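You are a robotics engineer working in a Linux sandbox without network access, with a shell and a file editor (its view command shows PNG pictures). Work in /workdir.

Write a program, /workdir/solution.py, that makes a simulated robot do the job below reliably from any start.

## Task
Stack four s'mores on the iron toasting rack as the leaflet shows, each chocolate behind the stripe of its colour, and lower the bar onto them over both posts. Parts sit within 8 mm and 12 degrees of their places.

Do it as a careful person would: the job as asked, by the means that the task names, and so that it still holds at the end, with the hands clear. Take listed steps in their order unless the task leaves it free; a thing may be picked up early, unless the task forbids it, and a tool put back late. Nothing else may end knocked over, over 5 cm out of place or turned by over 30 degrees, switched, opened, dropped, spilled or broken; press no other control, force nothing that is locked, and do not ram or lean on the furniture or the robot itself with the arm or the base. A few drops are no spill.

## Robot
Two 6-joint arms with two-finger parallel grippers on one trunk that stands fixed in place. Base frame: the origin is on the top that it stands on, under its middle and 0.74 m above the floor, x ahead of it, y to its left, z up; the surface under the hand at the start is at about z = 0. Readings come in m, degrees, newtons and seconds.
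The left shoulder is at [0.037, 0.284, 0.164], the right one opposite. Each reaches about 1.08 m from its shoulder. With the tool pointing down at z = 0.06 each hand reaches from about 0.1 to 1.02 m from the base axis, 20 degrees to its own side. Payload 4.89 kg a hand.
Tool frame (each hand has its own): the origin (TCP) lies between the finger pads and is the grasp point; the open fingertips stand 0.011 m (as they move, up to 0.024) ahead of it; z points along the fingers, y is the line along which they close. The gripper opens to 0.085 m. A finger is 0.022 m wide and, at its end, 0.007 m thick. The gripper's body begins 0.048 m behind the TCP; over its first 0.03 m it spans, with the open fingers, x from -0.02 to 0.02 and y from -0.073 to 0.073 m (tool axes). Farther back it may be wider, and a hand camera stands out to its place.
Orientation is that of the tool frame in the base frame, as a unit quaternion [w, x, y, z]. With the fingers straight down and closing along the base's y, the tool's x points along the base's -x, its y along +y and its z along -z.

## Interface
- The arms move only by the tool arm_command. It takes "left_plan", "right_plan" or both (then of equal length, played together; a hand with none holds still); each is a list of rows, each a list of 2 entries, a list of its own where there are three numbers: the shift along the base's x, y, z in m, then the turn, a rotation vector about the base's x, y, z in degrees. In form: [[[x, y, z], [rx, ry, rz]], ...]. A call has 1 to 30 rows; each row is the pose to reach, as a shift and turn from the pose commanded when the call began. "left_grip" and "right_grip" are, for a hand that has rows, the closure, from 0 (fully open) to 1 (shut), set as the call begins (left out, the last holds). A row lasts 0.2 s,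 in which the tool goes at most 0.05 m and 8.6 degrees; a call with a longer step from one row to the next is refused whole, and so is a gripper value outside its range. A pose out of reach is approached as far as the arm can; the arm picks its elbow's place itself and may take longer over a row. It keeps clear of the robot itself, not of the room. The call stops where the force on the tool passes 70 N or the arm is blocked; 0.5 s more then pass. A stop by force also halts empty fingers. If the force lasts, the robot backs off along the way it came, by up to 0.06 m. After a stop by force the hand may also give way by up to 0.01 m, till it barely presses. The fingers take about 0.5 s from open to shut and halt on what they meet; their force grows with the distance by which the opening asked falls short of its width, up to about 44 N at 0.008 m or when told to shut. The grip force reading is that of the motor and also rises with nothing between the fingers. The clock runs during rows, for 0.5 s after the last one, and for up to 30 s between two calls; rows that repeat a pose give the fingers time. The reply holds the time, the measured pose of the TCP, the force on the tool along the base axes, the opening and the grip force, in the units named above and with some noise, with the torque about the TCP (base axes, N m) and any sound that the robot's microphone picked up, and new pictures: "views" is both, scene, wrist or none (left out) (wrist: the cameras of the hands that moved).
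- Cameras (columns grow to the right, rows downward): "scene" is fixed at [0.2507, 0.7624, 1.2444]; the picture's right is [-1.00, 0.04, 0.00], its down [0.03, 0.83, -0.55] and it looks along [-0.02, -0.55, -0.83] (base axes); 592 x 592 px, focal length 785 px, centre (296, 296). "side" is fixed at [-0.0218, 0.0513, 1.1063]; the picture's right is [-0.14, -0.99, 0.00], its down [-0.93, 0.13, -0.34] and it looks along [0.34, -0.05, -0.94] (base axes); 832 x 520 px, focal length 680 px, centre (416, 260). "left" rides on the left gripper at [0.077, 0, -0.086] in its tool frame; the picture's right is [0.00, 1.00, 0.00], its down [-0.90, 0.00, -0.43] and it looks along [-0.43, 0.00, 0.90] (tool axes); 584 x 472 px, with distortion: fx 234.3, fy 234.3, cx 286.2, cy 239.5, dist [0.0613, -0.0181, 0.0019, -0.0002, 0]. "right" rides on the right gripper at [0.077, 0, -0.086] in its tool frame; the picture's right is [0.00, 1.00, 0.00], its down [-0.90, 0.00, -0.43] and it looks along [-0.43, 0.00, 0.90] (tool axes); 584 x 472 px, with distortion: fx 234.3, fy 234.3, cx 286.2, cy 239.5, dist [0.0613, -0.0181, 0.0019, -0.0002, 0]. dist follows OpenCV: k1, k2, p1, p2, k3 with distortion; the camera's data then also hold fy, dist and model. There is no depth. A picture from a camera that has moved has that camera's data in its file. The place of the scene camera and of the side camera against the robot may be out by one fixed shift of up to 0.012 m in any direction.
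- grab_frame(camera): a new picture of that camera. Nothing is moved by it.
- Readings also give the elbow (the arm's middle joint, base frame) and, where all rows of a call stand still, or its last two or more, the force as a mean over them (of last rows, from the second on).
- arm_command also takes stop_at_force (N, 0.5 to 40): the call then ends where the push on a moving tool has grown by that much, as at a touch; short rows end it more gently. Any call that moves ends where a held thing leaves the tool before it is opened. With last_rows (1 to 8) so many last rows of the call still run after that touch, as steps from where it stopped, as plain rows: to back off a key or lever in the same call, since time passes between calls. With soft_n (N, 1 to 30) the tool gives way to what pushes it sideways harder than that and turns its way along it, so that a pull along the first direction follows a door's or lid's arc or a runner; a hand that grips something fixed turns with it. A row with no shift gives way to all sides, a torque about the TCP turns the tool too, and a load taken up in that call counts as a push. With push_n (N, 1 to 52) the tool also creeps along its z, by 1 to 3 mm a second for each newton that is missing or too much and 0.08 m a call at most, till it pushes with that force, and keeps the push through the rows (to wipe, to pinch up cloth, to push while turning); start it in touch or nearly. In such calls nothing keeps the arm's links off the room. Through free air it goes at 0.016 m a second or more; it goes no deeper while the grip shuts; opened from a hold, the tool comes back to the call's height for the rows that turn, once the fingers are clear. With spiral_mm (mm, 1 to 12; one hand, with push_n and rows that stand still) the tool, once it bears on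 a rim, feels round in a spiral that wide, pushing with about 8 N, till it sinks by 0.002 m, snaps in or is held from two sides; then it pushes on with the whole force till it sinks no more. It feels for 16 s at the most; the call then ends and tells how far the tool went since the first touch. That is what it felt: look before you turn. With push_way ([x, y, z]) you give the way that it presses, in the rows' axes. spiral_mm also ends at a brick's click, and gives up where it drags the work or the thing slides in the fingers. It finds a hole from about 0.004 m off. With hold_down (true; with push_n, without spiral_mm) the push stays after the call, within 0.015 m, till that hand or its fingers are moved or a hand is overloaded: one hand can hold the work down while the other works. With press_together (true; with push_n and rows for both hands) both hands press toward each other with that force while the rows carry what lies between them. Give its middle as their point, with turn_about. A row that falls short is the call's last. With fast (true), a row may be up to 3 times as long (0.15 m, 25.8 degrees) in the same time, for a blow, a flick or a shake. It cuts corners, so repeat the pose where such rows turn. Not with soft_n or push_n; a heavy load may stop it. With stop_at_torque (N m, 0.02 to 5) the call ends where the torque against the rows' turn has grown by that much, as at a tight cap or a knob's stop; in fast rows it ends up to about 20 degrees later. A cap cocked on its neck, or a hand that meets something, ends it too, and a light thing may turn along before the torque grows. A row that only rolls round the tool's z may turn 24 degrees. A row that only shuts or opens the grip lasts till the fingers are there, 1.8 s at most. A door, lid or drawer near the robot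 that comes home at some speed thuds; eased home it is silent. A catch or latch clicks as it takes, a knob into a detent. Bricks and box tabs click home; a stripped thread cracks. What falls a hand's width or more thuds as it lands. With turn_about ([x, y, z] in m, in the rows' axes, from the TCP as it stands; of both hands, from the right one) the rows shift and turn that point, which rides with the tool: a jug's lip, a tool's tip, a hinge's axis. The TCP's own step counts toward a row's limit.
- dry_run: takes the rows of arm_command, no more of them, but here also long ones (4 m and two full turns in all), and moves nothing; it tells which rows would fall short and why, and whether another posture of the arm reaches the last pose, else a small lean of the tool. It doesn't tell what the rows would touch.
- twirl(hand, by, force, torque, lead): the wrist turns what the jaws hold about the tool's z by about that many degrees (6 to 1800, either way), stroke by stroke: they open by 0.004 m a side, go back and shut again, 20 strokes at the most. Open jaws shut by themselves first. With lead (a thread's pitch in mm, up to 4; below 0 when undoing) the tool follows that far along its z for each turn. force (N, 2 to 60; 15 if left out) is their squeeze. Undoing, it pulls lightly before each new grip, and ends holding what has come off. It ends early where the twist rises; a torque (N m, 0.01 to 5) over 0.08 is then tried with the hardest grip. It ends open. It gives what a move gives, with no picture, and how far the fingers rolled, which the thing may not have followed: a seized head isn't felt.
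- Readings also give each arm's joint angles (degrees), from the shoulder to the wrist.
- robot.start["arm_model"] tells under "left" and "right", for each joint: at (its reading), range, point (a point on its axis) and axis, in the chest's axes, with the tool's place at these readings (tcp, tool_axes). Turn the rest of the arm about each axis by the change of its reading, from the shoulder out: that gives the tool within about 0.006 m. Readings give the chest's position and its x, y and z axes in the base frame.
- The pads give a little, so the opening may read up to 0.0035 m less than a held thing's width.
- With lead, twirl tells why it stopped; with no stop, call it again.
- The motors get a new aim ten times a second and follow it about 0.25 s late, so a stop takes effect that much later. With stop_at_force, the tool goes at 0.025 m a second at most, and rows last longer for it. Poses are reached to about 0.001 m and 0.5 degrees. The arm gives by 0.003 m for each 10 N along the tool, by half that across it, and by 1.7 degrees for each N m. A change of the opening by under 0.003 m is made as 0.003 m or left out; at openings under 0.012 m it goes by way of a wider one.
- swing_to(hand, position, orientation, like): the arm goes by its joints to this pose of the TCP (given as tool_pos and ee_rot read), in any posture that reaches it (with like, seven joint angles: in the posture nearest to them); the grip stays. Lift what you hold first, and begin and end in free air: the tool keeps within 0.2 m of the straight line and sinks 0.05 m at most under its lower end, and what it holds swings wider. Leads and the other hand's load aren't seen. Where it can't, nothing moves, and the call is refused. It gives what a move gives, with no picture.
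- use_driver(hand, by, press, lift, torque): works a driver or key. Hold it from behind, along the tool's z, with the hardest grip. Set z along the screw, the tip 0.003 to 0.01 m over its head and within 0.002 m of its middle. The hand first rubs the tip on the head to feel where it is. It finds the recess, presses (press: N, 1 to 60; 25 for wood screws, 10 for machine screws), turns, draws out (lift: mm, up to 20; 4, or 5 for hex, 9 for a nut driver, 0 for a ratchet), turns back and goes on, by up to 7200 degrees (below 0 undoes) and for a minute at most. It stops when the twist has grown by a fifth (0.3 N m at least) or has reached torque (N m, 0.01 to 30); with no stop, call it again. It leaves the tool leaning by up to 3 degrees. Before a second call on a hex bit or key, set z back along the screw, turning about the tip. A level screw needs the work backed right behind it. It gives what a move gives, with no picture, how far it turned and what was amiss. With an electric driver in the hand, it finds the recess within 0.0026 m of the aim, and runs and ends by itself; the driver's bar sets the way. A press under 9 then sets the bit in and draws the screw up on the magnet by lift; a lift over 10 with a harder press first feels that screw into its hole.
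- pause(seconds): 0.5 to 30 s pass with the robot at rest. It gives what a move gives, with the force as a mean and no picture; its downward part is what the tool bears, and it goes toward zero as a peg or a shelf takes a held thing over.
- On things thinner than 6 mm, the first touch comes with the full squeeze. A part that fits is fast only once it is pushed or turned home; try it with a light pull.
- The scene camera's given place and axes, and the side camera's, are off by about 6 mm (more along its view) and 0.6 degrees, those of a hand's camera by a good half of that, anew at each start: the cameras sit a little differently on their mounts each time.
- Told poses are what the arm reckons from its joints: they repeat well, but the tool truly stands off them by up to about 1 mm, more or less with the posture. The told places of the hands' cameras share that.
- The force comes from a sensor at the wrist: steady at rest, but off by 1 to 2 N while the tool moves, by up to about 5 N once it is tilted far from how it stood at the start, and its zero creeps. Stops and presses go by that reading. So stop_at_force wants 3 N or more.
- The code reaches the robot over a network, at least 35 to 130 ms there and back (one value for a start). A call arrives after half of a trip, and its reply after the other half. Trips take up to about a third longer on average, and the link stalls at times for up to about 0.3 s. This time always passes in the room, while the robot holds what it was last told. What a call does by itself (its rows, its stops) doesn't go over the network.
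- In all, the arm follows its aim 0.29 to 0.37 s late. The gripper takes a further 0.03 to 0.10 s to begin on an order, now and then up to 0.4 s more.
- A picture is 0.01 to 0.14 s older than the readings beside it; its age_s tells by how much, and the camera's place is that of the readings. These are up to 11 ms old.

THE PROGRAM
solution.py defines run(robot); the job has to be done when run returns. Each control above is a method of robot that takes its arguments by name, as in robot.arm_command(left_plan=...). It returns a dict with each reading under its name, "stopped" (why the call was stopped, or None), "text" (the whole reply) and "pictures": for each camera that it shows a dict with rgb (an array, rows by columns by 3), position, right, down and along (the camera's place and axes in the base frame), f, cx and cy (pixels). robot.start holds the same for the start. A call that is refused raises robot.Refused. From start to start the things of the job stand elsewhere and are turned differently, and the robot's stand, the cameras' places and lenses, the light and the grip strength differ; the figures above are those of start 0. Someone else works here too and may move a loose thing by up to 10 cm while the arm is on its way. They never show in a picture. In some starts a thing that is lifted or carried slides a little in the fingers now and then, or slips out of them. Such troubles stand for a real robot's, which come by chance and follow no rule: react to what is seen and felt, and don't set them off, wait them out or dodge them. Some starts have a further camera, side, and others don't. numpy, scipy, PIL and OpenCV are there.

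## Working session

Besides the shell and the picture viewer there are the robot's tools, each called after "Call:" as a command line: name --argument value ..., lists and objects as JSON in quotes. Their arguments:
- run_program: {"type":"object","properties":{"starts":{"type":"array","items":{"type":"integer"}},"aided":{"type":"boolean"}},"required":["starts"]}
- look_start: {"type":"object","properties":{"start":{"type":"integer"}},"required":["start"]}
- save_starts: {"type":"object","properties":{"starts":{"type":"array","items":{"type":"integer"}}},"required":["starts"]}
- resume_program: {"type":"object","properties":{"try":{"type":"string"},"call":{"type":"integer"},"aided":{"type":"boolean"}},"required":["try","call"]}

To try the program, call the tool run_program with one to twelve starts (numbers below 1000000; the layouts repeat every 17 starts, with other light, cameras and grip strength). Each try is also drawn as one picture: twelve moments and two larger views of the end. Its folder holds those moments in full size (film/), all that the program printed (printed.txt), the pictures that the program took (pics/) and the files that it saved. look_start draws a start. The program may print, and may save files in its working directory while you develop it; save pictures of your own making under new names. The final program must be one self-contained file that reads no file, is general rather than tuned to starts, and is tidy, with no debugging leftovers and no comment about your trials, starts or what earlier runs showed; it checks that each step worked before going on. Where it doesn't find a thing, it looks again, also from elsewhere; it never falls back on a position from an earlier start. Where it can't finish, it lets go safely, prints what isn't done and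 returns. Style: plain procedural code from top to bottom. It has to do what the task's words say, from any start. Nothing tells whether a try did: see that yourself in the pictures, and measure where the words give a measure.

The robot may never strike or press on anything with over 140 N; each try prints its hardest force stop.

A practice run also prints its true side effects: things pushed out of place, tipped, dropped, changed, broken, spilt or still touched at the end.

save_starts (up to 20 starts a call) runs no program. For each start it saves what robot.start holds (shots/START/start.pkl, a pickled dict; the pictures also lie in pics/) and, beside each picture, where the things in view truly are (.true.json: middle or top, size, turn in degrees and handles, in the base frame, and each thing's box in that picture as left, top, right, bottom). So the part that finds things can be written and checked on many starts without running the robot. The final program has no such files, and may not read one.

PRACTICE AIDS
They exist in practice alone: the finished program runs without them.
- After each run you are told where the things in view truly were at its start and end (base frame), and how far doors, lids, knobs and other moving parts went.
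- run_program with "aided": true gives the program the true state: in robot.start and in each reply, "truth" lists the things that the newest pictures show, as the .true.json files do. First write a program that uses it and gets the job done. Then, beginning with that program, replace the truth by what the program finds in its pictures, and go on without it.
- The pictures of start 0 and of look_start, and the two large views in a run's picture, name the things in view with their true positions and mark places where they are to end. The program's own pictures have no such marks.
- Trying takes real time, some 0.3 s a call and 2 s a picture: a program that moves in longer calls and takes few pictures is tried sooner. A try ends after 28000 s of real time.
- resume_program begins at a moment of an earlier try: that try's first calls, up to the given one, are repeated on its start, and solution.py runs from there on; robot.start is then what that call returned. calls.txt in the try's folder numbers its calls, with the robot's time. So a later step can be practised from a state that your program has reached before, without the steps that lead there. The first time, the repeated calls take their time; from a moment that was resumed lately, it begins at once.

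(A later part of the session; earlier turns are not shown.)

```bash
cd /workdir && cat src/30_arms.py src/40_survey.py
```

```text
# ---------------------------------------------------------------- room for the arms and hands

SIDE = {"left": 1, "right": -1}
WIDE_OPEN = 0.085
ROWS = 28

# Points on the things, for keeping the hand clear of them.
SOLIDS = {
    "rack": np.vstack([lattice((x, 0, POST_TOP / 2), (0.007, 0.007, POST_TOP)) for x in POSTS]),
    "cracker": lattice((0, 0, 0), (0.056, 0.056, 0.0065)),
    "chocolate": lattice((0, 0, 0), (0.04, 0.04, 0.007)),
    "marshmallow": barrel(0, [(0.006, -0.015), (0.013, -0.015), (0.016, -0.009), (0.016, 0), (0.016, 0.009),
                              (0.013, 0.015), (0.006, 0.015)], 16),
    "bar": np.vstack([lattice((0, 0, 0.014), (0.077, 0.018, 0.02)), lattice((0, 0, 0.004), (0.34, 0.0166, 0))]
                     + [barrel(x, [(0.0116, 0.004), (0.0116, EYE_TOP), (0.005, EYE_TOP)], 12) for x in POSTS]),
    "leaflet": lattice((0, 0, 0.15), (0, 0.42, 0.3), 0.012) @ turn(y=27).T,
    "trunk": lattice((0.04, 0, 0.058), (0.08, 0.09, 0.116), 0.015),
}


def arm_foot(hand):
    return np.array([0.06, 0.42 * SIDE[hand], 0.164])


def strain(hand, tool):
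    """How near a pose is to the arm's limits, the trunk and the other arm: 0 if easy, infinite if out of bounds."""
    wrist = tool[:3, 3] - 0.242 * tool[:3, 2] - arm_foot(hand)
    pan = np.arctan2(wrist[1], wrist[0]) + SIDE[hand] * np.arcsin(0.134 / max(np.hypot(*wrist[:2]), 0.135))
    ahead = np.array([np.cos(pan), np.sin(pan), 0])
    link = tool[2, 2] * -ahead + (0, 0, tool[:3, 2] @ ahead)
    link /= np.linalg.norm(link)
    forearm = wrist - 0.1 * link
    near, roll = forearm @ ahead, np.degrees(np.arctan2(tool[:3, 1] @ link, -tool[:3, 0] @ link))
    flange = tool[:3, 3] - 0.15 * tool[:3, 2]
    parked_shoulder = (0.115, -0.333 * SIDE[hand], 0.235)
    used = np.array([(0.17 - near) / 0.065, (np.hypot(near, forearm[2]) - 0.76) / 0.045, (abs(roll) - 140) / 27,
                     (abs(np.degrees(pan)) - 65) / 60, (0.26 - np.linalg.norm(flange - parked_shoulder)) / 0.075,
                     (0.15 - np.hypot(*flange[:2])) / 0.08])
    return np.inf if used.max() > 1 else 3 * (np.maximum(used, 0) ** 2).sum()


def hand_boxes(width, opening):
    """Lowest and highest corners of the boxes that hold one half of a hand that closes from opening to width."""
    tip = tip_depth(width)
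    return np.array([[(-0.011, width / 2, tip - 0.033), (0.011, opening / 2 + 0.008, tip)],
                     [(-0.016, width / 2, tip - 0.05), (0.016, opening / 2 + 0.026, tip - 0.033)],
                     [(-0.02, width / 2, -0.048), (0.02, min(opening / 2 + 0.04, 0.073), tip - 0.05)],
                     [(-0.02, 0, -0.08), (0.02, 0.073, -0.048)],
                     [(-0.057, 0, -0.125), (0.1, 0.028, -0.075)],
                     [(-0.048, 0, -0.3), (0.048, 0.048, -0.08)]])


def clearance(tool, boxes, points):
    """Least distance from the hand to the points, and from all but the pads to what lies flat on the table."""
    local = (points - tool[:3, 3]) @ tool[:3, :3]
    local[:, 1] = np.abs(local[:, 1])
    local = local[(np.abs(local[:, :2]) < np.abs(boxes[..., :2]).max((0, 1)) + 0.03).all(1)]
    outside = np.maximum(boxes[:, 0] - local[:, None], local[:, None] - boxes[:, 1]).max(2)
    corners = boxes[1:6] * tool[2, :3]
    corners[..., 1] = -np.abs(corners[..., 1])
    return min(outside.min(initial=0.03), tool[2, 3] + corners.min(1).sum(1).min() - RAIL_TOP)


def stacked(world):
    """Kind and pose of each part on the rack."""
    return [(part["kind"], world["rack"] @ part["seat"]) for stack in world["stacks"] for part in stack]


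def lying(things):
    """Kind and pose of each of some things whose pose is known."""
    return [(thing["kind"], thing["pose"]) for thing in things if thing["pose"] is not None]


def food(world):
    return stacked(world) + lying(world["loose"])


def solid_points(bodies):
    return np.vstack([np.empty((0, 3))] + [apply(pose, SOLIDS[kind]) for kind, pose in bodies if pose is not None])


def obstacles(world, without=None):
    """Points on all that a hand has to keep clear of, and under the tops of the stacks, where it can't come down."""
    fixed = [("rack", world["rack"]), ("leaflet", world["leaflet"]), ("trunk", frame())]
    eaves = [(kind, raised(pose, -0.018)) for kind, pose in above(stacked(world), STACK_TOP - 0.02)]
    others = [thing for thing in world["loose"] + [world["bar"]] if thing is not without]
    return solid_points(fixed + stacked(world) + eaves + lying(others))


def floor_under(world, points):
    """The height of the table, the rack's plate, a board or a rail under each point."""
    heights = np.zeros(len(points))
    for kind, slabs in SLABS.items():
        if world[kind] is not None:
            inside = np.abs(apply(inverse(world[kind]), points)[:, None, :2] - slabs[:, :2]) < slabs[:, 2:4] / 2 + 0.001
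            heights = np.maximum(heights, (inside.all(2) * slabs[:, 4]).max(1))
    return heights


def covered(pose, kind, points, margin=0.002):
    """Whether something lies in the upper half of a part at this pose, or straight above it."""
    pose = frame(pose[:3, 3]) if kind == "marshmallow" else pose
    local = apply(inverse(pose), points)
    height = local[:, 2] / max(pose[2, 2], 0.1)
    reach = np.linalg.norm(local[:, :2] - np.outer(height, pose[2, :2]), 2 if kind == "marshmallow" else np.inf, axis=1)
    return bool(((height > 0) & (reach < WIDTH[kind] / 2 + margin)).any())


# ---------------------------------------------------------------- moving

def tool_pose(world, hand):
    w, x, y, z = world["now"][hand + "_ee_rot"]
    return frame(world["now"][hand + "_tool_pos"], Rotation.from_quat([x, y, z, w]).as_matrix())


def rows_of(start, path):
    """The poses as shifts and turns from start; a turn goes on beyond 180 degrees where the path does."""
    rows, twist = [], np.zeros(3)
    for pose in path:
        short = turn_of(pose[:3, :3] @ start[:3, :3].T)
        long = short - 360 * short / (np.linalg.norm(short) + 1e-9)
        twist = min((short, long), key=lambda way: np.linalg.norm(way - twist))
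        rows.append([(pose[:3, 3] - start[:3, 3]).tolist(), twist.tolist()])
    return rows


def follow(world, paths, opening=None, **options):
    """Takes each hand along its poses; tells why the arms were stopped, if they were."""
    starts = {hand: tool_pose(world, hand) for hand in paths}
    count = max(len(path) for path in paths.values())
    paths = {hand: path + path[-1:] * (count - len(path)) for hand, path in paths.items()}
    for first in range(0, count, ROWS):
        orders = {hand + "_plan": rows_of(starts[hand], path[first:first + ROWS]) for hand, path in paths.items()}
        if opening is not None and first == 0:
            orders.update({hand + "_grip": 1 - opening / WIDE_OPEN for hand in paths})
        world["now"].update(world["robot"].arm_command(**orders, **options))
        if world["now"]["stopped"]:
            return world["now"]["stopped"]
        starts = {hand: path[:first + ROWS][-1] for hand, path in paths.items()}
    return None


def move(world, paths, opening=None):
    """Follows the paths through free air and checks that the hands got there."""
    stopped = follow(world, {hand: path + path[-1:] * 2 for hand, path in paths.items()}, opening)
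    if stopped:
        raise Trouble(f"the arm was {stopped}")
    for hand, path in paths.items():
        reached = tool_pose(world, hand)
        if (np.linalg.norm(reached[:3, 3] - path[-1][:3, 3]) > 0.006
                or np.linalg.norm(turn_of(reached[:3, :3] @ path[-1][:3, :3].T)) > 3):
            world["refused"].append((hand, path[-1]))
            raise Trouble(f"the {hand} arm fell short")


def refused(world, hand, tool):
    """Whether this arm could not reach such a pose before."""
    return any(hand == who and gap(tool, pose) < 0.015 and np.abs(tool - pose)[:3, :3].max() < 0.1
               for who, pose in world["refused"])


def look(world, hand):
    picture = world["robot"].grab_frame(camera=hand)["pictures"][hand]
    mount = world["mounts"].get(hand, frame())
    return make_view(hand, picture, tool_pose(world, hand), world["now"][hand + "_grip_width"], mount)


def straight(a, b, step=0.02):
    """Poses on the line from a to b."""
    shift, twist = b[:3, 3] - a[:3, 3], turn_of(b[:3, :3] @ a[:3, :3].T)
    count = int(np.ceil(max(np.linalg.norm(shift) / step, np.linalg.norm(twist) / 4, 1)))
    return [frame(a[:3, 3] + shift * t, turn(*(twist * t)) @ a[:3, :3]) for t in np.arange(1, count + 1) / count]


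def sweep(hand, a, b, extra_turn):
    """Poses from a to b on a curve round the arm's foot, starting and ending gently."""
    def numbers(pose):
        x, y, z = pose[:3, 3] - arm_foot(hand)
        swing = np.cross((0, 0, -1), pose[:3, 2])
        swing *= np.degrees(np.arccos(min(1, -pose[2, 2]))) / (np.linalg.norm(swing) + 1e-9)
        heading = yaw_of(turn(*-swing) @ pose[:3, :3] @ pointing_down(0).T)
        return np.array([np.hypot(x, y), np.arctan2(y, x), z, heading, *swing])

    def pose_of(radius, bearing, z, heading, *swing):
        return frame(arm_foot(hand) + (radius * np.cos(bearing), radius * np.sin(bearing), z),
                     turn(*swing) @ pointing_down(heading))

    start = numbers(a)
    change = numbers(b) - start
    change[3] = wrap(change[3]) - np.sign(wrap(change[3])) * extra_turn
    length = np.linalg.norm(change[:3] * (1, start[0] + max(change[0], 0), 1))
    count = int(np.ceil(max(length / 0.04, (abs(change[3]) + np.linalg.norm(change[4:])) / 6.3, 1))) + 3
    pace = np.minimum(np.minimum(np.arange(count), np.arange(count)[::-1]) + 1, 4)
    return [pose_of(*(start + change * share)) for share in np.cumsum(pace) / pace.sum()]


def route(world, hand, a, b, boxes, without=None):
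    """A path from a up, over the things on the table, and down to b."""
    points = obstacles(world, without)
    for level, extra_turn in product((0.1, 0.125, 0.15, 0.2, 0.26, 0.33), (0, 360)):
        up, over = (raised(pose, max(0, level - pose[2, 3])) for pose in (a, b))
        across = sweep(hand, up, over, extra_turn)
        if all(strain(hand, pose) < np.inf and clearance(pose, boxes, points) > 0.014 for pose in across[2:-2]):
            return straight(a, up) + across + straight(over, b)
    return None


def travel(world, goals, opening=None):
    """Takes empty hands to their goals."""
    paths = {hand: route(world, hand, tool_pose(world, hand), goal, hand_boxes(0.03, WIDE_OPEN))
             for hand, goal in goals.items()}
    if None in paths.values():
        raise Trouble("there is no clear way for the arm")
    move(world, paths, opening)


def look_from(world, goals, opening=WIDE_OPEN):
    travel(world, goals, opening)
    return [look(world, hand) for hand in goals]


def park(world, hand):
    goal = frame((0.36, 0.5 * SIDE[hand], 0.55), pointing_down(0))
    if np.linalg.norm(tool_pose(world, hand)[:3, 3] - goal[:3, 3]) > 0.02:
        travel(world, {hand: goal})


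def take_turn(world, hand):
    """Gives one hand the table to itself."""
    park(world, "left" if hand == "right" else "right")
    world["hand"] = hand


def look_around(world, place):
    """Close views of a place from up to four sides."""
    points, stations = obstacles(world), {hand: [] for hand in SIDE}
    for hand, yaw in product(SIDE, (-135, -45, 45, 135)):
        tools = (frame(place, pointing_down(yaw, lean)) @ frame((0, 0, -0.115)) for lean in (-12, 0, 15))
        stations[hand] += [tool for tool in tools if strain(hand, tool) < 2 and not refused(world, hand, tool)
                           and clearance(tool, hand_boxes(0.03, WIDE_OPEN), points) > 0.014][:1]
    hand = max(SIDE, key=lambda hand: len(stations[hand]) + SIDE[hand] * place[1])
    take_turn(world, hand)
    return [look_from(world, {hand: tool})[0] for tool in stations[hand]]


def lower(world, hand, goal):
    """Comes down to a pose slowly, stopping at a touch; gives the height that is left."""
    start = tool_pose(world, hand)
    over = raised(goal, max(start[2, 3] - goal[2, 3], 0))
    follow(world, {hand: straight(start, over, 0.004) + straight(over, goal, 0.0018) + [goal]}, stop_at_force=3.5)
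    return tool_pose(world, hand)[2, 3] - goal[2, 3]


def lift(world, hand, height):
    tool = tool_pose(world, hand)
    move(world, {hand: straight(tool, raised(tool, height), 0.01)})


def set_fingers(world, hand, opening):
    """Asks for an opening and gives the one that the fingers reach."""
    follow(world, {hand: [tool_pose(world, hand)] * 2}, opening)
    return world["now"][hand + "_grip_width"]


# ---------------------------------------------------------------- the survey

# Rounds of camera stations: x, z and lean of both hands, y of the left and of the right one.
ROUNDS = ([(0.44, 0.25, 0, 0.42, -0.15), (0.44, 0.25, 0, 0.15, -0.42),
           (0.335, 0.22, 25, 0.15, -0.42), (0.335, 0.22, 25, 0.42, -0.15)],
          [(0.33, 0.24, 25, 0.56, -0.02), (0.35, 0.2, 12, 0.28, -0.28), (0.33, 0.24, 25, 0.02, -0.56),
           (0.46, 0.3, -10, 0.0, -0.56), (0.46, 0.3, -10, 0.29, -0.29), (0.46, 0.3, -10, 0.56, 0.0)])
GROOVE_FREE = [(x, y, 0.0035) for x, y in product((-0.012, -0.008, 0.008, 0.012), repeat=2)]


def still_there(views, pose, kind, least=0.6, share=None):
    """A known thing's refined pose, or None where the views no longer show it there."""
    views = showing(views, pose, kind, share) if pose is not None else []
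    if not views:
        return None
    score, fitted = best_fit(views, pose, kind, 0.015 * (kind in HEIGHT), (4, 3, 2))
    return fitted if gap(fitted, pose) < 0.004 and score > least else None


def lock_on(view, rack):
    """The rack's pose as one view has it, whose camera may sit a centimetre off."""
    trials = [fit_pose([view], rack @ frame((x, y, 0)), SHAPES["rack"], (0.004, 0.004, 0.004, 0.5, 0.5, 1), (8, 5, 3))
              for x, y in product((-0.01, 0, 0.01), (-0.012, -0.006, 0, 0.006, 0.012))]
    return max(trials, key=lambda trial: likeness(view, trial, "rack"))


def calibrate(world, hand, views):
    """Finds how a hand's camera truly sits, from pictures of the rack taken with the hand turned three ways."""
    take_turn(world, hand)
    outward = world["rack"][:2, 3] - arm_foot(hand)[:2]
    spot = arm_foot(hand)[:2] + outward * max(1, 0.3 / np.linalg.norm(outward))
    near = [look_from(world, {hand: frame((spot[0] + ahead, spot[1], 0.16), pointing_down(yaw))})[0]
            for yaw, ahead in ((-90, 0.01), (0, 0.07), (90, 0.01))]
    used = near + showing([view for view in views if view["hand"] == hand], world["rack"], "rack", 0.45)
    sigma = np.array([0.004] * 3 + [0.5] * 3 + [0.006, 0.006, 1.5])
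    stripes = np.array([(x, y, PLATE_TOP) for x in BAYS for y in (STRIPE_Y, -STRIPE_Y)])
    seen = [project(view, apply(lock_on(view, world["rack"]), stripes)) for view in near]

    def scenes(d):
        rack = nudged(world["rack"], np.array([d[6], d[7], 0, 0, 0, d[8]]))
        return [(dict(view, pose=view["told"] @ frame(d[:3], turn(*d[3:6]))), rack, SHAPES["rack"]) for view in used]

    def misses(d):
        return np.concatenate([d / sigma] + [(project(view, apply(rack, stripes)) - pixels).ravel()
                                             for (view, rack, _), pixels in zip(scenes(d), seen)])

    d = fit(scenes, sigma, (5, 4, 3, 2, 2), least_squares(misses, 0 * sigma, x_scale=sigma, loss="soft_l1").x)
    if min(likeness(view, rack, "rack") for view, rack, _ in scenes(d)[:3]) < 0.72:
        raise Trouble("the rack is not where it was seen")
    world["mounts"][hand], world["rack"] = frame(d[:3], turn(*d[3:6])), scenes(d)[0][1]
    views += near
    for view in views:
        view["pose"] = view["told"] @ world["mounts"].get(view["hand"], frame())


def read_stripes(world, views):
    """Notes which bays take white chocolate: the two with the lighter stripes."""
    along = np.linspace(-0.014, 0.014, 8)
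    shades = [brightness(views, world["rack"], [(x + t, STRIPE_Y, PLATE_TOP) for t in along]) for x in BAYS]
    if not np.sort(shades)[2] > 1.15 * np.sort(shades)[1] or np.isnan(shades).any():
        raise Trouble("the colours of the stripes can't be told apart")
    world["white_bays"] = [shade > np.median(shades) for shade in shades]


def missing(world, kind):
    return 4 * LAYERS.count(kind) - [name for name, _ in food(world)].count(kind)


def strayed(world, kind, pose):
    """Whether a part lies elsewhere than where one of its kind lay at first."""
    return not any(name == kind and gap(pose, spot) < 0.005 and abs(pose[2, 3] - spot[2, 3]) < 0.003
                   and abs(tilt_of(pose) - tilt_of(spot)) < 15 for name, spot in world["spots"])


def recheck_loose(world, views):
    """Forgets the loose parts that a hand has failed with, and those that the views show to be gone."""
    world["loose"] = [thing for thing in world["loose"] if not thing["doubted"] and (
        not showing(views, thing["pose"], thing["kind"]) or still_there(views, thing["pose"], thing["kind"]) is not None)]


def top_is_gone(world, views, stack):
    """Whether the views show the top of a stack without the part that was put there."""
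    kind, pose = stack[-1]["kind"], world["rack"] @ stack[-1]["seat"]
    if covered(raised(pose, HEIGHT[kind] / 2 + 0.003), kind, solid_points(lying(world["loose"])), -0.004):
        return False
    hiding = above(lying(world["loose"] + [world["bar"]]), pose[2, 3] - 0.01)
    views = showing([masked(view, hiding) for view in views], pose, kind, 0.4)
    return bool(views) and still_there(views, pose, kind, 0.45, 0.4) is None


def note_loose(world, kind, pose, views):
    if world["surveys"] == 1:
        world["spots"].append((kind, pose))
    views = [masked(view, above(food(world), pose[2, 3])) for view in views]
    world["loose"].append({"kind": kind, "pose": pose, "views": views, "doubted": False,
                           "shade": brightness(views, pose, GROOVE_FREE)})


def examine(world, kind, place, views, settled):
    """Looks closely at a place that a part may have strayed to, and notes the part if it is there."""
    near, known = look_around(world, place), settled + lying(world["loose"])
    park(world, world["hand"])
    if len(near) < 2:
        near += sorted(showing(views, frame(place), kind), key=lambda view: gap(view["pose"], frame(place)))[:3]
    pose = next(find(near, kind, guesses_near(near, kind, place, known), known), None)
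    if pose is not None:
        note_loose(world, kind, pose, near)


def find_food(world, views, settled):
    """Adds the parts that are neither known nor settled on the rack to the loose ones."""
    for lift, kind in product((0, -0.015, 0.025), HEIGHT):
        known = settled + lying(world["loose"])
        guessed = level_guesses(views, kind, lift, known) if missing(world, kind) else []
        for pose in find(views, kind, guessed, known):
            if world["surveys"] == 1:
                note_loose(world, kind, pose, views)
            else:
                examine(world, kind, pose[:3, 3], views, settled)
            if not missing(world, kind):
                break
    for kind in [kind for kind in HEIGHT if missing(world, kind) and world["surveys"] > 1]:
        known = settled + lying(world["loose"] + [world["bar"]])
        known += [(name, world[name]) for name in ("boards", "leaflet") if world[name] is not None]
        for place in odd_places(views, kind, world["rack"], known):
            if missing(world, kind):
                examine(world, kind, place, views, settled)
    shades = sorted(thing["shade"] for thing in world["loose"] if thing["kind"] == "chocolate")
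    if len(shades) == 4:
        world["white_above"] = np.sqrt(shades[1] * shades[2])


def account_for_food(world, views):
    """Finds every part. The top of a stack counts as gone only once all that could hide it has been found."""
    recheck_loose(world, views)
    while True:
        unseen = [stack for stack in world["stacks"] if stack and top_is_gone(world, views, stack)]
        settled = [(part["kind"], world["rack"] @ part["seat"]) for stack in world["stacks"] for part in stack
                   if not any(part is other[-1] for other in unseen)]
        find_food(world, views, settled)
        if any(missing(world, kind) for kind in HEIGHT):
            return
        if not [stack.pop() for stack in unseen if top_is_gone(world, views, stack)]:
            return


def rough_rack(views):
    """The rack's pose from the one view that shows it best, or None."""
    score, view, guess = max(level_guesses(views, "rack"), key=lambda entry: entry[0], default=(0, None, None))
    return work_out([view], view, guess, "rack") if score > 1.2 else None


def find_again(views, pose, kind, hidden=(), lifts=(0,)):
    """The pose of a thing other than food, which some things may partly hide; None if it isn't seen."""
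    pose = still_there([masked(view, hidden) for view in views], pose, kind, 0.6, 0.15)
    searched = (found for lift in lifts for found in find(views, kind, level_guesses(views, kind, lift)))
    return next(searched, None) if pose is None else pose


def survey(world):
    """Brings the knowledge of where things are up to date, looking from more places while any is missing."""
    views, rack, bar = [], None, world["bar"]
    dx, dy = 0.015 * turn(z=137 * world["surveys"])[:2, 0] * (world["surveys"] > 0)
    world["surveys"] += 1
    for stations in ROUNDS:
        for x, z, lean, *ys in stations:
            views += look_from(world, {hand: frame((x + dx, y + dy, z), pointing_down(0, lean))
                                       for hand, y in zip(SIDE, ys)})
        if len(world["mounts"]) < len(SIDE):
            world["rack"] = rough_rack(views)
            if world["rack"] is None:
                continue
            for hand in SIDE:
                calibrate(world, hand, views)
            park(world, "right")
        for kind in ("leaflet", "boards"):
            if world[kind] is None:
                world[kind] = find_again(views, None, kind)
        bar["pose"] = find_again(views, bar["pose"], "bar", lifts=(0, 0.01, 0.03, STACK_TOP))
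        rack = find_again(views, world["rack"], "rack", stacked(world))
        if rack is None:
            continue
        world["rack"] = rack
        if world["white_bays"] is None:
            read_stripes(world, views)
        account_for_food(world, views)
        if not (world["leaflet"] is None or bar["pose"] is None or any(missing(world, kind) for kind in HEIGHT)):
            return
    if rack is None:
        raise Trouble("the rack is not to be seen")
```

```bash
cd /workdir && cat src/50_stack.py
```

```text
# ---------------------------------------------------------------- planning a move

GRIP = {"cracker": 0.0535, "chocolate": 0.0375, "marshmallow": 0.029, "bar": 0.008}
PLAY = 0.012
LEANS = (0, 12, -12, 22, -22, 32, -32, 40, -40, 48, -48)
OFFSETS = {"cracker": (0, 0.016, -0.016), "chocolate": (0, 0.011, -0.011), "marshmallow": (0,)}
HOVER = 0.04
FINGER_END = lattice((0, 0.0065, -0.004), (0.022, 0.013, 0.008), 0.0045)


def seat(bay, layer):
    """Where a part belongs, in the rack's frame."""
    below = sum(HEIGHT[kind] for kind in LAYERS[:layer])
    return frame((BAYS[bay], 0, PLATE_TOP + below + HEIGHT[LAYERS[layer]] / 2))


def suits(world, thing, bay):
    """Whether a part is the one that a bay needs next."""
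    if LAYERS[len(world["stacks"][bay]):][:1] != (thing["kind"],):
        return False
    if thing["kind"] != "chocolate":
        return True
    return world["white_above"] is not None and (thing["shade"] > world["white_above"]) == world["white_bays"][bay]


def twins(pose, kind):
    """The poses in which a part fills the same room; the fingers are to close along the y axis of one of them."""
    if kind != "marshmallow" or tilt_of(pose) < 1:
        step = {"marshmallow": 30, "bar": 180}.get(kind, 90)
        return [pose @ frame(rotation=turn(z=yaw)) for yaw in range(0, 360, step)]
    level = np.cross((0, 0, 1), pose[:3, 2])
    level /= np.linalg.norm(level)
    return [frame(pose[:3, 3], np.column_stack([np.cross(y, z), y, z]))
            for z in (pose[:3, 2], -pose[:3, 2]) for y in (level, -level)]


def hold(kind, lean, offset=0.0):
    """The tool's pose in the frame of the part that it holds. The fingertips end above the part's underside."""
    axes = pointing_down(0, lean)
    if kind == "marshmallow":
        tips = 0.005 * axes[:, 2]
    else:
        underside = 0.005 if kind == "bar" else -HEIGHT[kind] / 2
        tips = np.array([offset, 0, underside + 0.0005 + 0.011 * abs(axes[2, 0])])
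    return frame(tips - tip_depth(WIDTH[kind]) * axes[:, 2], axes)


def digging(world, tool, kind):
    """How deep the ends of the fingers would stand in the floor."""
    ends = FINGER_END + (0, WIDTH[kind] / 2, tip_depth(WIDTH[kind]))
    ends = apply(tool, np.vstack([ends, ends * (1, -1, 1)]))
    return max((floor_under(world, ends) - ends[:, 2]).max(), 0)


def blocked(world, tool):
    """Whether the fingers have met something where they would stand with this pose."""
    tips = (0, 0, 0.022)
    return any(np.linalg.norm(apply(tool, tips) - apply(pose, tips)) < 0.007 and abs(tool[:3, 1] @ pose[:3, 1]) > 0.97
               for pose in world["blocked"])


def burden(world, hand, tool, kind, points):
    """How awkward it is for a hand to grip or free a part at this pose; infinite where it can't."""
    lean = np.degrees(np.arccos(np.clip(-tool[2, 2], -1, 1)))
    cost = strain(hand, tool) + (lean / 15) ** 2 if lean < 63 else np.inf
    if cost == np.inf or refused(world, hand, tool) or blocked(world, tool):
        return np.inf
    room = clearance(tool, hand_boxes(WIDTH[kind], WIDTH[kind] + PLAY), points)
    depth = digging(world, tool, kind)
    return cost + 600 * max(0.007 - room, 0) + 2000 * depth if room > 0 and depth < 0.003 else np.inf


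def ways(world, kind, pose, points, offsets, crosswise=None):
    """For each hand and hold, the cost and the best twin of a pose. The fingers had best close along crosswise."""
    best, poses = {}, twins(pose, kind)
    points = points[np.linalg.norm(points - pose[:3, 3], axis=1) < 0.36]
    for hand, lean, offset in product(SIDE, LEANS, offsets):
        grip = hold(kind, lean, offset)
        costs = [burden(world, hand, twin @ grip, kind, points) + 100 * abs(offset)
                 + (0 if crosswise is None else 3 - 3 * abs(twin[:3, 1] @ crosswise)) for twin in poses]
        best[hand, lean, offset] = min(costs), poses[int(np.argmin(costs))]
    return best


def best_job(world, things, goals):
    """The job that takes one of the things to a goal (bay and pose) and leaves the easiest rest; or None."""
    kind = things[0]["kind"]
    offsets = OFFSETS[kind] if len(things) == 1 else (0,)
    around = [obstacles(world, thing) for thing in things]
    picks = [ways(world, kind, thing["pose"], points, offsets) for thing, points in zip(things, around)]
    jobs, costs = {}, np.full((len(things), len(goals)), 1000.0)
    for column, (bay, goal) in enumerate(goals):
        nearest = int(np.argmin([gap(thing["pose"], goal) for thing in things]))
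        places = ways(world, kind, goal, around[nearest], offsets, goal[:3, 1])
        for row, (thing, pick) in enumerate(zip(things, picks)):
            totals = {way: pick[way][0] + places[way][0] + 0.5 * (way[0] != world["hand"]) for way in pick}
            hand, *grip = way = min(totals, key=totals.get)
            suited = bay is None or suits(world, thing, bay)
            if totals[way] < np.inf and suited and not covered(goal, kind, around[row]):
                costs[row, column] = totals[way]
                jobs[row, column] = {"thing": thing, "hand": hand, "hold": hold(kind, *grip), "from": pick[way][1],
                                     "to": places[way][1], "bay": bay}
    return jobs.get(min(zip(*linear_sum_assignment(costs)), key=lambda cell: costs[cell], default=None))


def plan(world, things, layer):
    """A job that brings one of some like things to its bay or, failing that, to a free spot to be gripped anew."""
    kind = things[0]["kind"]
    bays = [(bay, world["rack"] @ seat(bay, layer)) for bay, stack in enumerate(world["stacks"])
            if len(stack) == layer and kind == LAYERS[layer]]
    job = best_job(world, things, bays)
    awkward = [thing for thing in things if strayed(world, kind, thing["pose"]) or tilt_of(thing["pose"]) > 1]
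    if job is None and awkward:
        spots = [(None, pose) for name, pose in world["spots"] if name == kind and tilt_of(pose) < 1]
        return best_job(world, awkward, spots)
    return job


def loaded_boxes(kind, grip):
    """The boxes of a hand with one more for the part that it holds."""
    points = apply(inverse(grip), SOLIDS[kind])
    return np.concatenate([hand_boxes(WIDTH[kind], WIDTH[kind]), [[points.min(0), points.max(0)]]])


def can_do(world, job):
    """Whether the arm has a way to the part and on to its place; a pose that it lacks is noted as refused."""
    hand, thing = job["hand"], job["thing"]
    take_turn(world, hand)
    start = here = tool_pose(world, hand)
    path = []
    for end in ("from", "to"):
        tool = job[end] @ job["hold"]
        boxes = hand_boxes(0.03, WIDE_OPEN) if end == "from" else loaded_boxes(thing["kind"], job["hold"])
        leg = route(world, hand, here, raised(tool, HOVER), boxes, thing if end == "to" else None)
        if leg:
            path += [leg[k] for k in np.linspace(0, len(leg) - 1, 10).astype(int)] + [tool]
        if not leg or "fall short" in world["robot"].dry_run(**{hand + "_plan": rows_of(start, path)})["text"]:
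            world["refused"].append((hand, tool))
            return False
        here = raised(tool, HOVER)
    return True


# ---------------------------------------------------------------- taking and leaving things

def attempts(world, pose, within=0.005):
    """How often a hand has set out for a part at this place, or to draw one there."""
    return sum(np.linalg.norm(other[:3, 3] - pose[:3, 3]) < within for other in world["attempts"])


def soft_opening(world, hand, aim):
    """An opening near aim that the fingers reach in one go, tried in the air: a second step dents soft food."""
    asked = aim
    for _ in range(6):
        landed = set_fingers(world, hand, asked)
        set_fingers(world, hand, WIDTH["marshmallow"] + PLAY)
        if -0.0007 < landed - asked < -0.00015:
            break
        asked = landed + 0.0003 if landed < aim + 0.0008 else landed - 0.0007
    return asked


def reach_down(world, job, pose):
    """Lowers the open fingers round a thing."""
    kind, tool = job["thing"]["kind"], pose @ job["hold"]
    if lower(world, job["hand"], tool) > (0.008 if kind == "marshmallow" else 0.002):
        world["blocked"].append(tool)
        raise Trouble(f"the fingers met something beside the {kind}")


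def close_on(world, job, pose, opening):
    """Grips the thing at this pose, which the fingers bring to their middle, and notes how it is held."""
    hand, thing = job["hand"], job["thing"]
    set_fingers(world, hand, opening)
    tool = tool_pose(world, hand)
    job["hold"] = inverse(shifted(pose, tool[:3, 1] * ((tool[:3, 3] - pose[:3, 3]) @ tool[:3, 1]))) @ tool
    job["back"], thing["pose"], world["job"], world["blocked"] = tool, pose, job, []
    if world["now"][hand + "_grasp_force"] < (0.25 if thing["kind"] == "marshmallow" else 2):
        raise Trouble(f"the fingers missed the {thing['kind']}")


def see_in_hand(view, job):
    """The pose of the thing between the fingers, or None where it isn't seen there."""
    kind, expected = job["thing"]["kind"], view["tool"] @ inverse(job["hold"])
    firm, slid = (fit_pose([view], expected, SHAPES[kind], (0.003, 0.003, z, 0, 0, 0), (8, 5, 3, 2))
                  for z in (0, 0.003))
    as_firm, as_slid = likeness(view, firm, kind), likeness(view, slid, kind)
    if max(as_firm, as_slid) < 0.5:
        return None
    if kind == "marshmallow":
        # Squeezed, its outline tells its place less well than the grip does.
        return expected
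    return slid if as_slid > as_firm + 0.12 else firm


def holding(world, job):
    """Whether the thing is still between the fingers; a marshmallow gives too little force to go by."""
    force = world["now"][job["hand"] + "_grasp_force"]
    if job["thing"]["kind"] == "marshmallow":
        return force > 0.6 or see_in_hand(look(world, job["hand"]), job) is not None
    return force > 2


def carry(world, job, goal):
    """Takes the held thing to just above a pose and gives the view from there."""
    hand, thing = job["hand"], job["thing"]
    path = route(world, hand, tool_pose(world, hand), raised(goal @ job["hold"], HOVER),
                 loaded_boxes(thing["kind"], job["hold"]), thing)
    if not path:
        raise Trouble(f"there is no clear way for the {thing['kind']}")
    move(world, {hand: path})
    if not holding(world, job):
        raise Trouble(f"the {thing['kind']} has slipped out of the fingers")
    return look(world, hand)


def let_go(world, job):
    """Opens the fingers and draws the hand back."""
    set_fingers(world, job["hand"], WIDTH[job["thing"]["kind"]] + PLAY)
    world["job"] = None
    lift(world, job["hand"], HOVER)


# ---------------------------------------------------------------- stacking

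def see_rack(world, view, held=()):
    """The rack's pose in a view from above it."""
    view = masked(view, stacked(world) + list(held))
    rack = fit_pose([view], world["rack"], SHAPES["rack"], (0.0005, 0.0005, 0, 0, 0, 0.1), (4, 3, 2))
    if likeness(view, rack, "rack") < 0.55 or gap(rack, world["rack"]) > 0.003:
        raise Trouble("the rack has moved")
    return rack


def see_again(view, pose, kind, within, least=0.55):
    """A part's pose in a view from close by, where it is about where it should be."""
    if not showing([view], pose, kind, 0.2):
        return pose
    score, seen = best_fit([view], pose, kind, 2.2 * within)
    if score < least or gap(seen, pose) > within:
        raise Trouble(f"the {kind} is not where it was")
    return seen


def pick_up(world, job):
    """Looks at a part from above and from between the fingers, grips it, and draws it from under what covers it."""
    hand, thing, kind = job["hand"], job["thing"], job["thing"]["kind"]
    hiding = above(food(world), thing["pose"][2, 3])
    world["attempts"].append(thing["pose"])
    thing["doubted"] = True
    travel(world, {hand: raised(job["from"] @ job["hold"], HOVER)}, WIDTH[kind] + PLAY)
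    opening = GRIP[kind]
    if kind == "marshmallow":
        opening = soft_opening(world, hand, opening - 0.0008 * min(attempts(world, thing["pose"]) - 1, 3))
    view = masked(look(world, hand), hiding)
    pose = see_again(view, job["from"], kind, 0.01)
    pose = settle(showing(thing["views"], pose, kind) + [view], job["from"], kind)
    pose = see_again(view, min(twins(pose, kind), key=lambda twin: np.abs(twin - job["from"]).sum()), kind, 0.003)
    reach_down(world, job, pose)
    close_on(world, job, see_again(masked(look(world, hand), hiding), pose, kind, 0.003, 0.45), opening)
    points = solid_points([body for body in hiding if body[1][2, 3] > STACK_TOP - 0.01])
    ways_out = np.vstack([disc((0, 0, length / 2), length, 16) for length in np.arange(0, 0.04, 0.004)])
    way_out = next((way for way in ways_out if not covered(shifted(thing["pose"], way), kind, points, 0.004)), None)
    if way_out is not None and way_out.any():
        move(world, {hand: straight(job["back"], shifted(job["back"], way_out), 0.003)})


def nearest_twin(goal, pose, kind):
    """The goal, turned about the vertical to that of its twins which is nearest to the pose."""
    off = wrap(yaw_of(pose) - yaw_of(goal))
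    return goal @ frame(rotation=turn(z=off if kind == "marshmallow" else 90 * round(off / 90)))


def set_down(world, job, layer):
    """Carries the held part to its goal, sets it down there and notes its pose as seen afterwards."""
    hand, thing, kind = job["hand"], job["thing"], job["thing"]["kind"]
    view = carry(world, job, job["to"])
    pose = see_in_hand(view, job)
    if pose is None:
        raise Trouble(f"the {kind} has slid in the fingers")
    goal = job["to"] if job["bay"] is None else see_rack(world, view, [(kind, pose)]) @ seat(job["bay"], layer)
    goal = nearest_twin(goal, pose, kind)
    slide = max((view["tool"] @ inverse(job["hold"]))[2, 3] - pose[2, 3], 0)
    if lower(world, hand, raised(goal, 0.0005) @ inverse(raised(pose, slide)) @ view["tool"]) > slide + 0.004:
        raise Trouble(f"the {kind} met something above its place")
    thing["pose"] = goal
    let_go(world, job)
    view = look(world, hand)
    thing.update(pose=see_again(view, goal, kind, 0.012), views=[view], doubted=False)


def accept(world, thing):
    """Counts a loose part as stacked if it sits well on a bay that needs it."""
    local = inverse(world["rack"]) @ thing["pose"]
    for bay, stack in enumerate(world["stacks"]):
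        if suits(world, thing, bay):
            goal = seat(bay, len(stack))
            if (gap(local, goal) < 0.005 and abs(local[2, 3] - goal[2, 3]) < 0.003 and tilt_of(local) < 1
                    and (thing["kind"] == "marshmallow" or abs(wrap(yaw_of(local), 90)) < 7)):
                stack.append(dict(thing, seat=local))
                world["loose"] = [other for other in world["loose"] if other is not thing]


def layers_done(world):
    return min(len(stack) for stack in world["stacks"])


def over_the_bays(world, thing):
    points = solid_points(lying([thing]))
    return any(covered(world["rack"] @ seat(bay, 0), "cracker", points) for bay in range(len(BAYS)))


def first_stray(world, layer):
    """The highest of the strayed parts that are due or lie in the way, or None."""
    strays = [thing for thing in world["loose"] if strayed(world, thing["kind"], thing["pose"])
              and (thing["kind"] == LAYERS[layer] or over_the_bays(world, thing)
                   or any(covered(other["pose"], other["kind"], solid_points(lying([thing])), -0.003)
                          for other in world["loose"] if other is not thing))]
    return max(strays, key=lambda thing: thing["pose"][2, 3], default=None)


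def next_job(world, things, layer):
    """The next job with one of these things that an arm can do, or None."""
    for _ in range(150):
        job = plan(world, things, layer) if things else None
        if job is None or can_do(world, job):
            return job
    return None


def roomier_pose(world, thing):
    """A new pose that a part can be drawn to with few bumps, and where it is easy to grip."""
    kind, pose, points, options = thing["kind"], thing["pose"], obstacles(world, thing), []
    points = points[np.linalg.norm(points - pose[:3, 3], axis=1) < 0.25]
    shifts = np.vstack([disc((0, 0, 0), length) for length in (0.02, 0.04, 0.07)])
    for shift, twist in product(shifts, (0, 22, -22, 45, -45)):
        end, cost = nudged(pose, np.array([*shift, 0, 0, twist])), 30 * np.linalg.norm(shift) + abs(twist) / 30
        for step in straight(pose, end, 0.005):
            body = apply(step, SOLIDS[kind])
            floor = floor_under(world, body)
            cost += 3 * (covered(step, kind, points, -0.001) or (floor - body[:, 2]).max() > 0.003)
        rest = frame((*end[:2, 3], floor.max() + HEIGHT[kind] / 2), turn(z=yaw_of(end)))
        cost += min(20, *(burden(world, hand, twin @ hold(kind, 0), kind, points)
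                          for hand, twin in product(SIDE, twins(rest, kind))))
        options.append((cost + 20 * attempts(world, end, 0.015), end))
    return min(options, key=lambda option: option[0])[1]


def drag(world, thing):
    """Presses the fingertips lightly on a part that can't be gripped, and draws it to where there is more room."""
    kind, pose, end = thing["kind"], thing["pose"], roomier_pose(world, thing)
    opening, points, options = WIDTH[kind] / 2 - 0.004, obstacles(world, thing), []
    world["attempts"].append(end)
    thing["doubted"] = True
    for hand, yaw, ahead in product(SIDE, range(0, 360, 30), (0, WIDTH[kind] / 4)):
        tips = pose[:3, 3] + (end - pose)[:3, 3] * ahead / gap(end, pose) + (0, 0, HEIGHT[kind] / 2)
        first = raised(frame(tips, pointing_down(yaw)), tip_depth(opening))
        tools = first, end @ inverse(pose) @ first
        cost = sum(strain(hand, tool) + 600 * max(0.007 - clearance(tool, hand_boxes(opening, opening), points), 0)
                   for tool in tools)
        options.append((cost + 100 * ahead, hand, tools))
    cost, hand, tools = min(options, key=lambda option: option[0])
    if cost == np.inf:
        raise Trouble(f"neither arm reaches the {kind}")
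    take_turn(world, hand)
    travel(world, {hand: raised(tools[0], HOVER)}, opening)
    touch = lower(world, hand, raised(tools[0], -0.004)) - 0.004
    first, last = (raised(tool, touch) for tool in tools)
    follow(world, {hand: [first] * 3 + straight(first, last, 0.004) + [last]}, push_n=4)
    lift(world, hand, HOVER)


def stack_layer(world):
    """Puts the next layer on all four bays. A strayed part goes first, and the table is surveyed again after it."""
    layer = layers_done(world)
    while layers_done(world) == layer:
        stray = first_stray(world, layer)
        things = [stray] if stray else [thing for thing in world["loose"] if thing["kind"] == LAYERS[layer]]
        job = None if stray and attempts(world, stray["pose"]) > 2 else next_job(world, things, layer)
        if job:
            pick_up(world, job)
            set_down(world, job, layer)
            accept(world, job["thing"])
        elif stray:
            drag(world, stray)
        else:
            world["blocked"].clear()
            raise Trouble(f"no {LAYERS[layer]} can be brought to the rack")
        if stray:
            return
```

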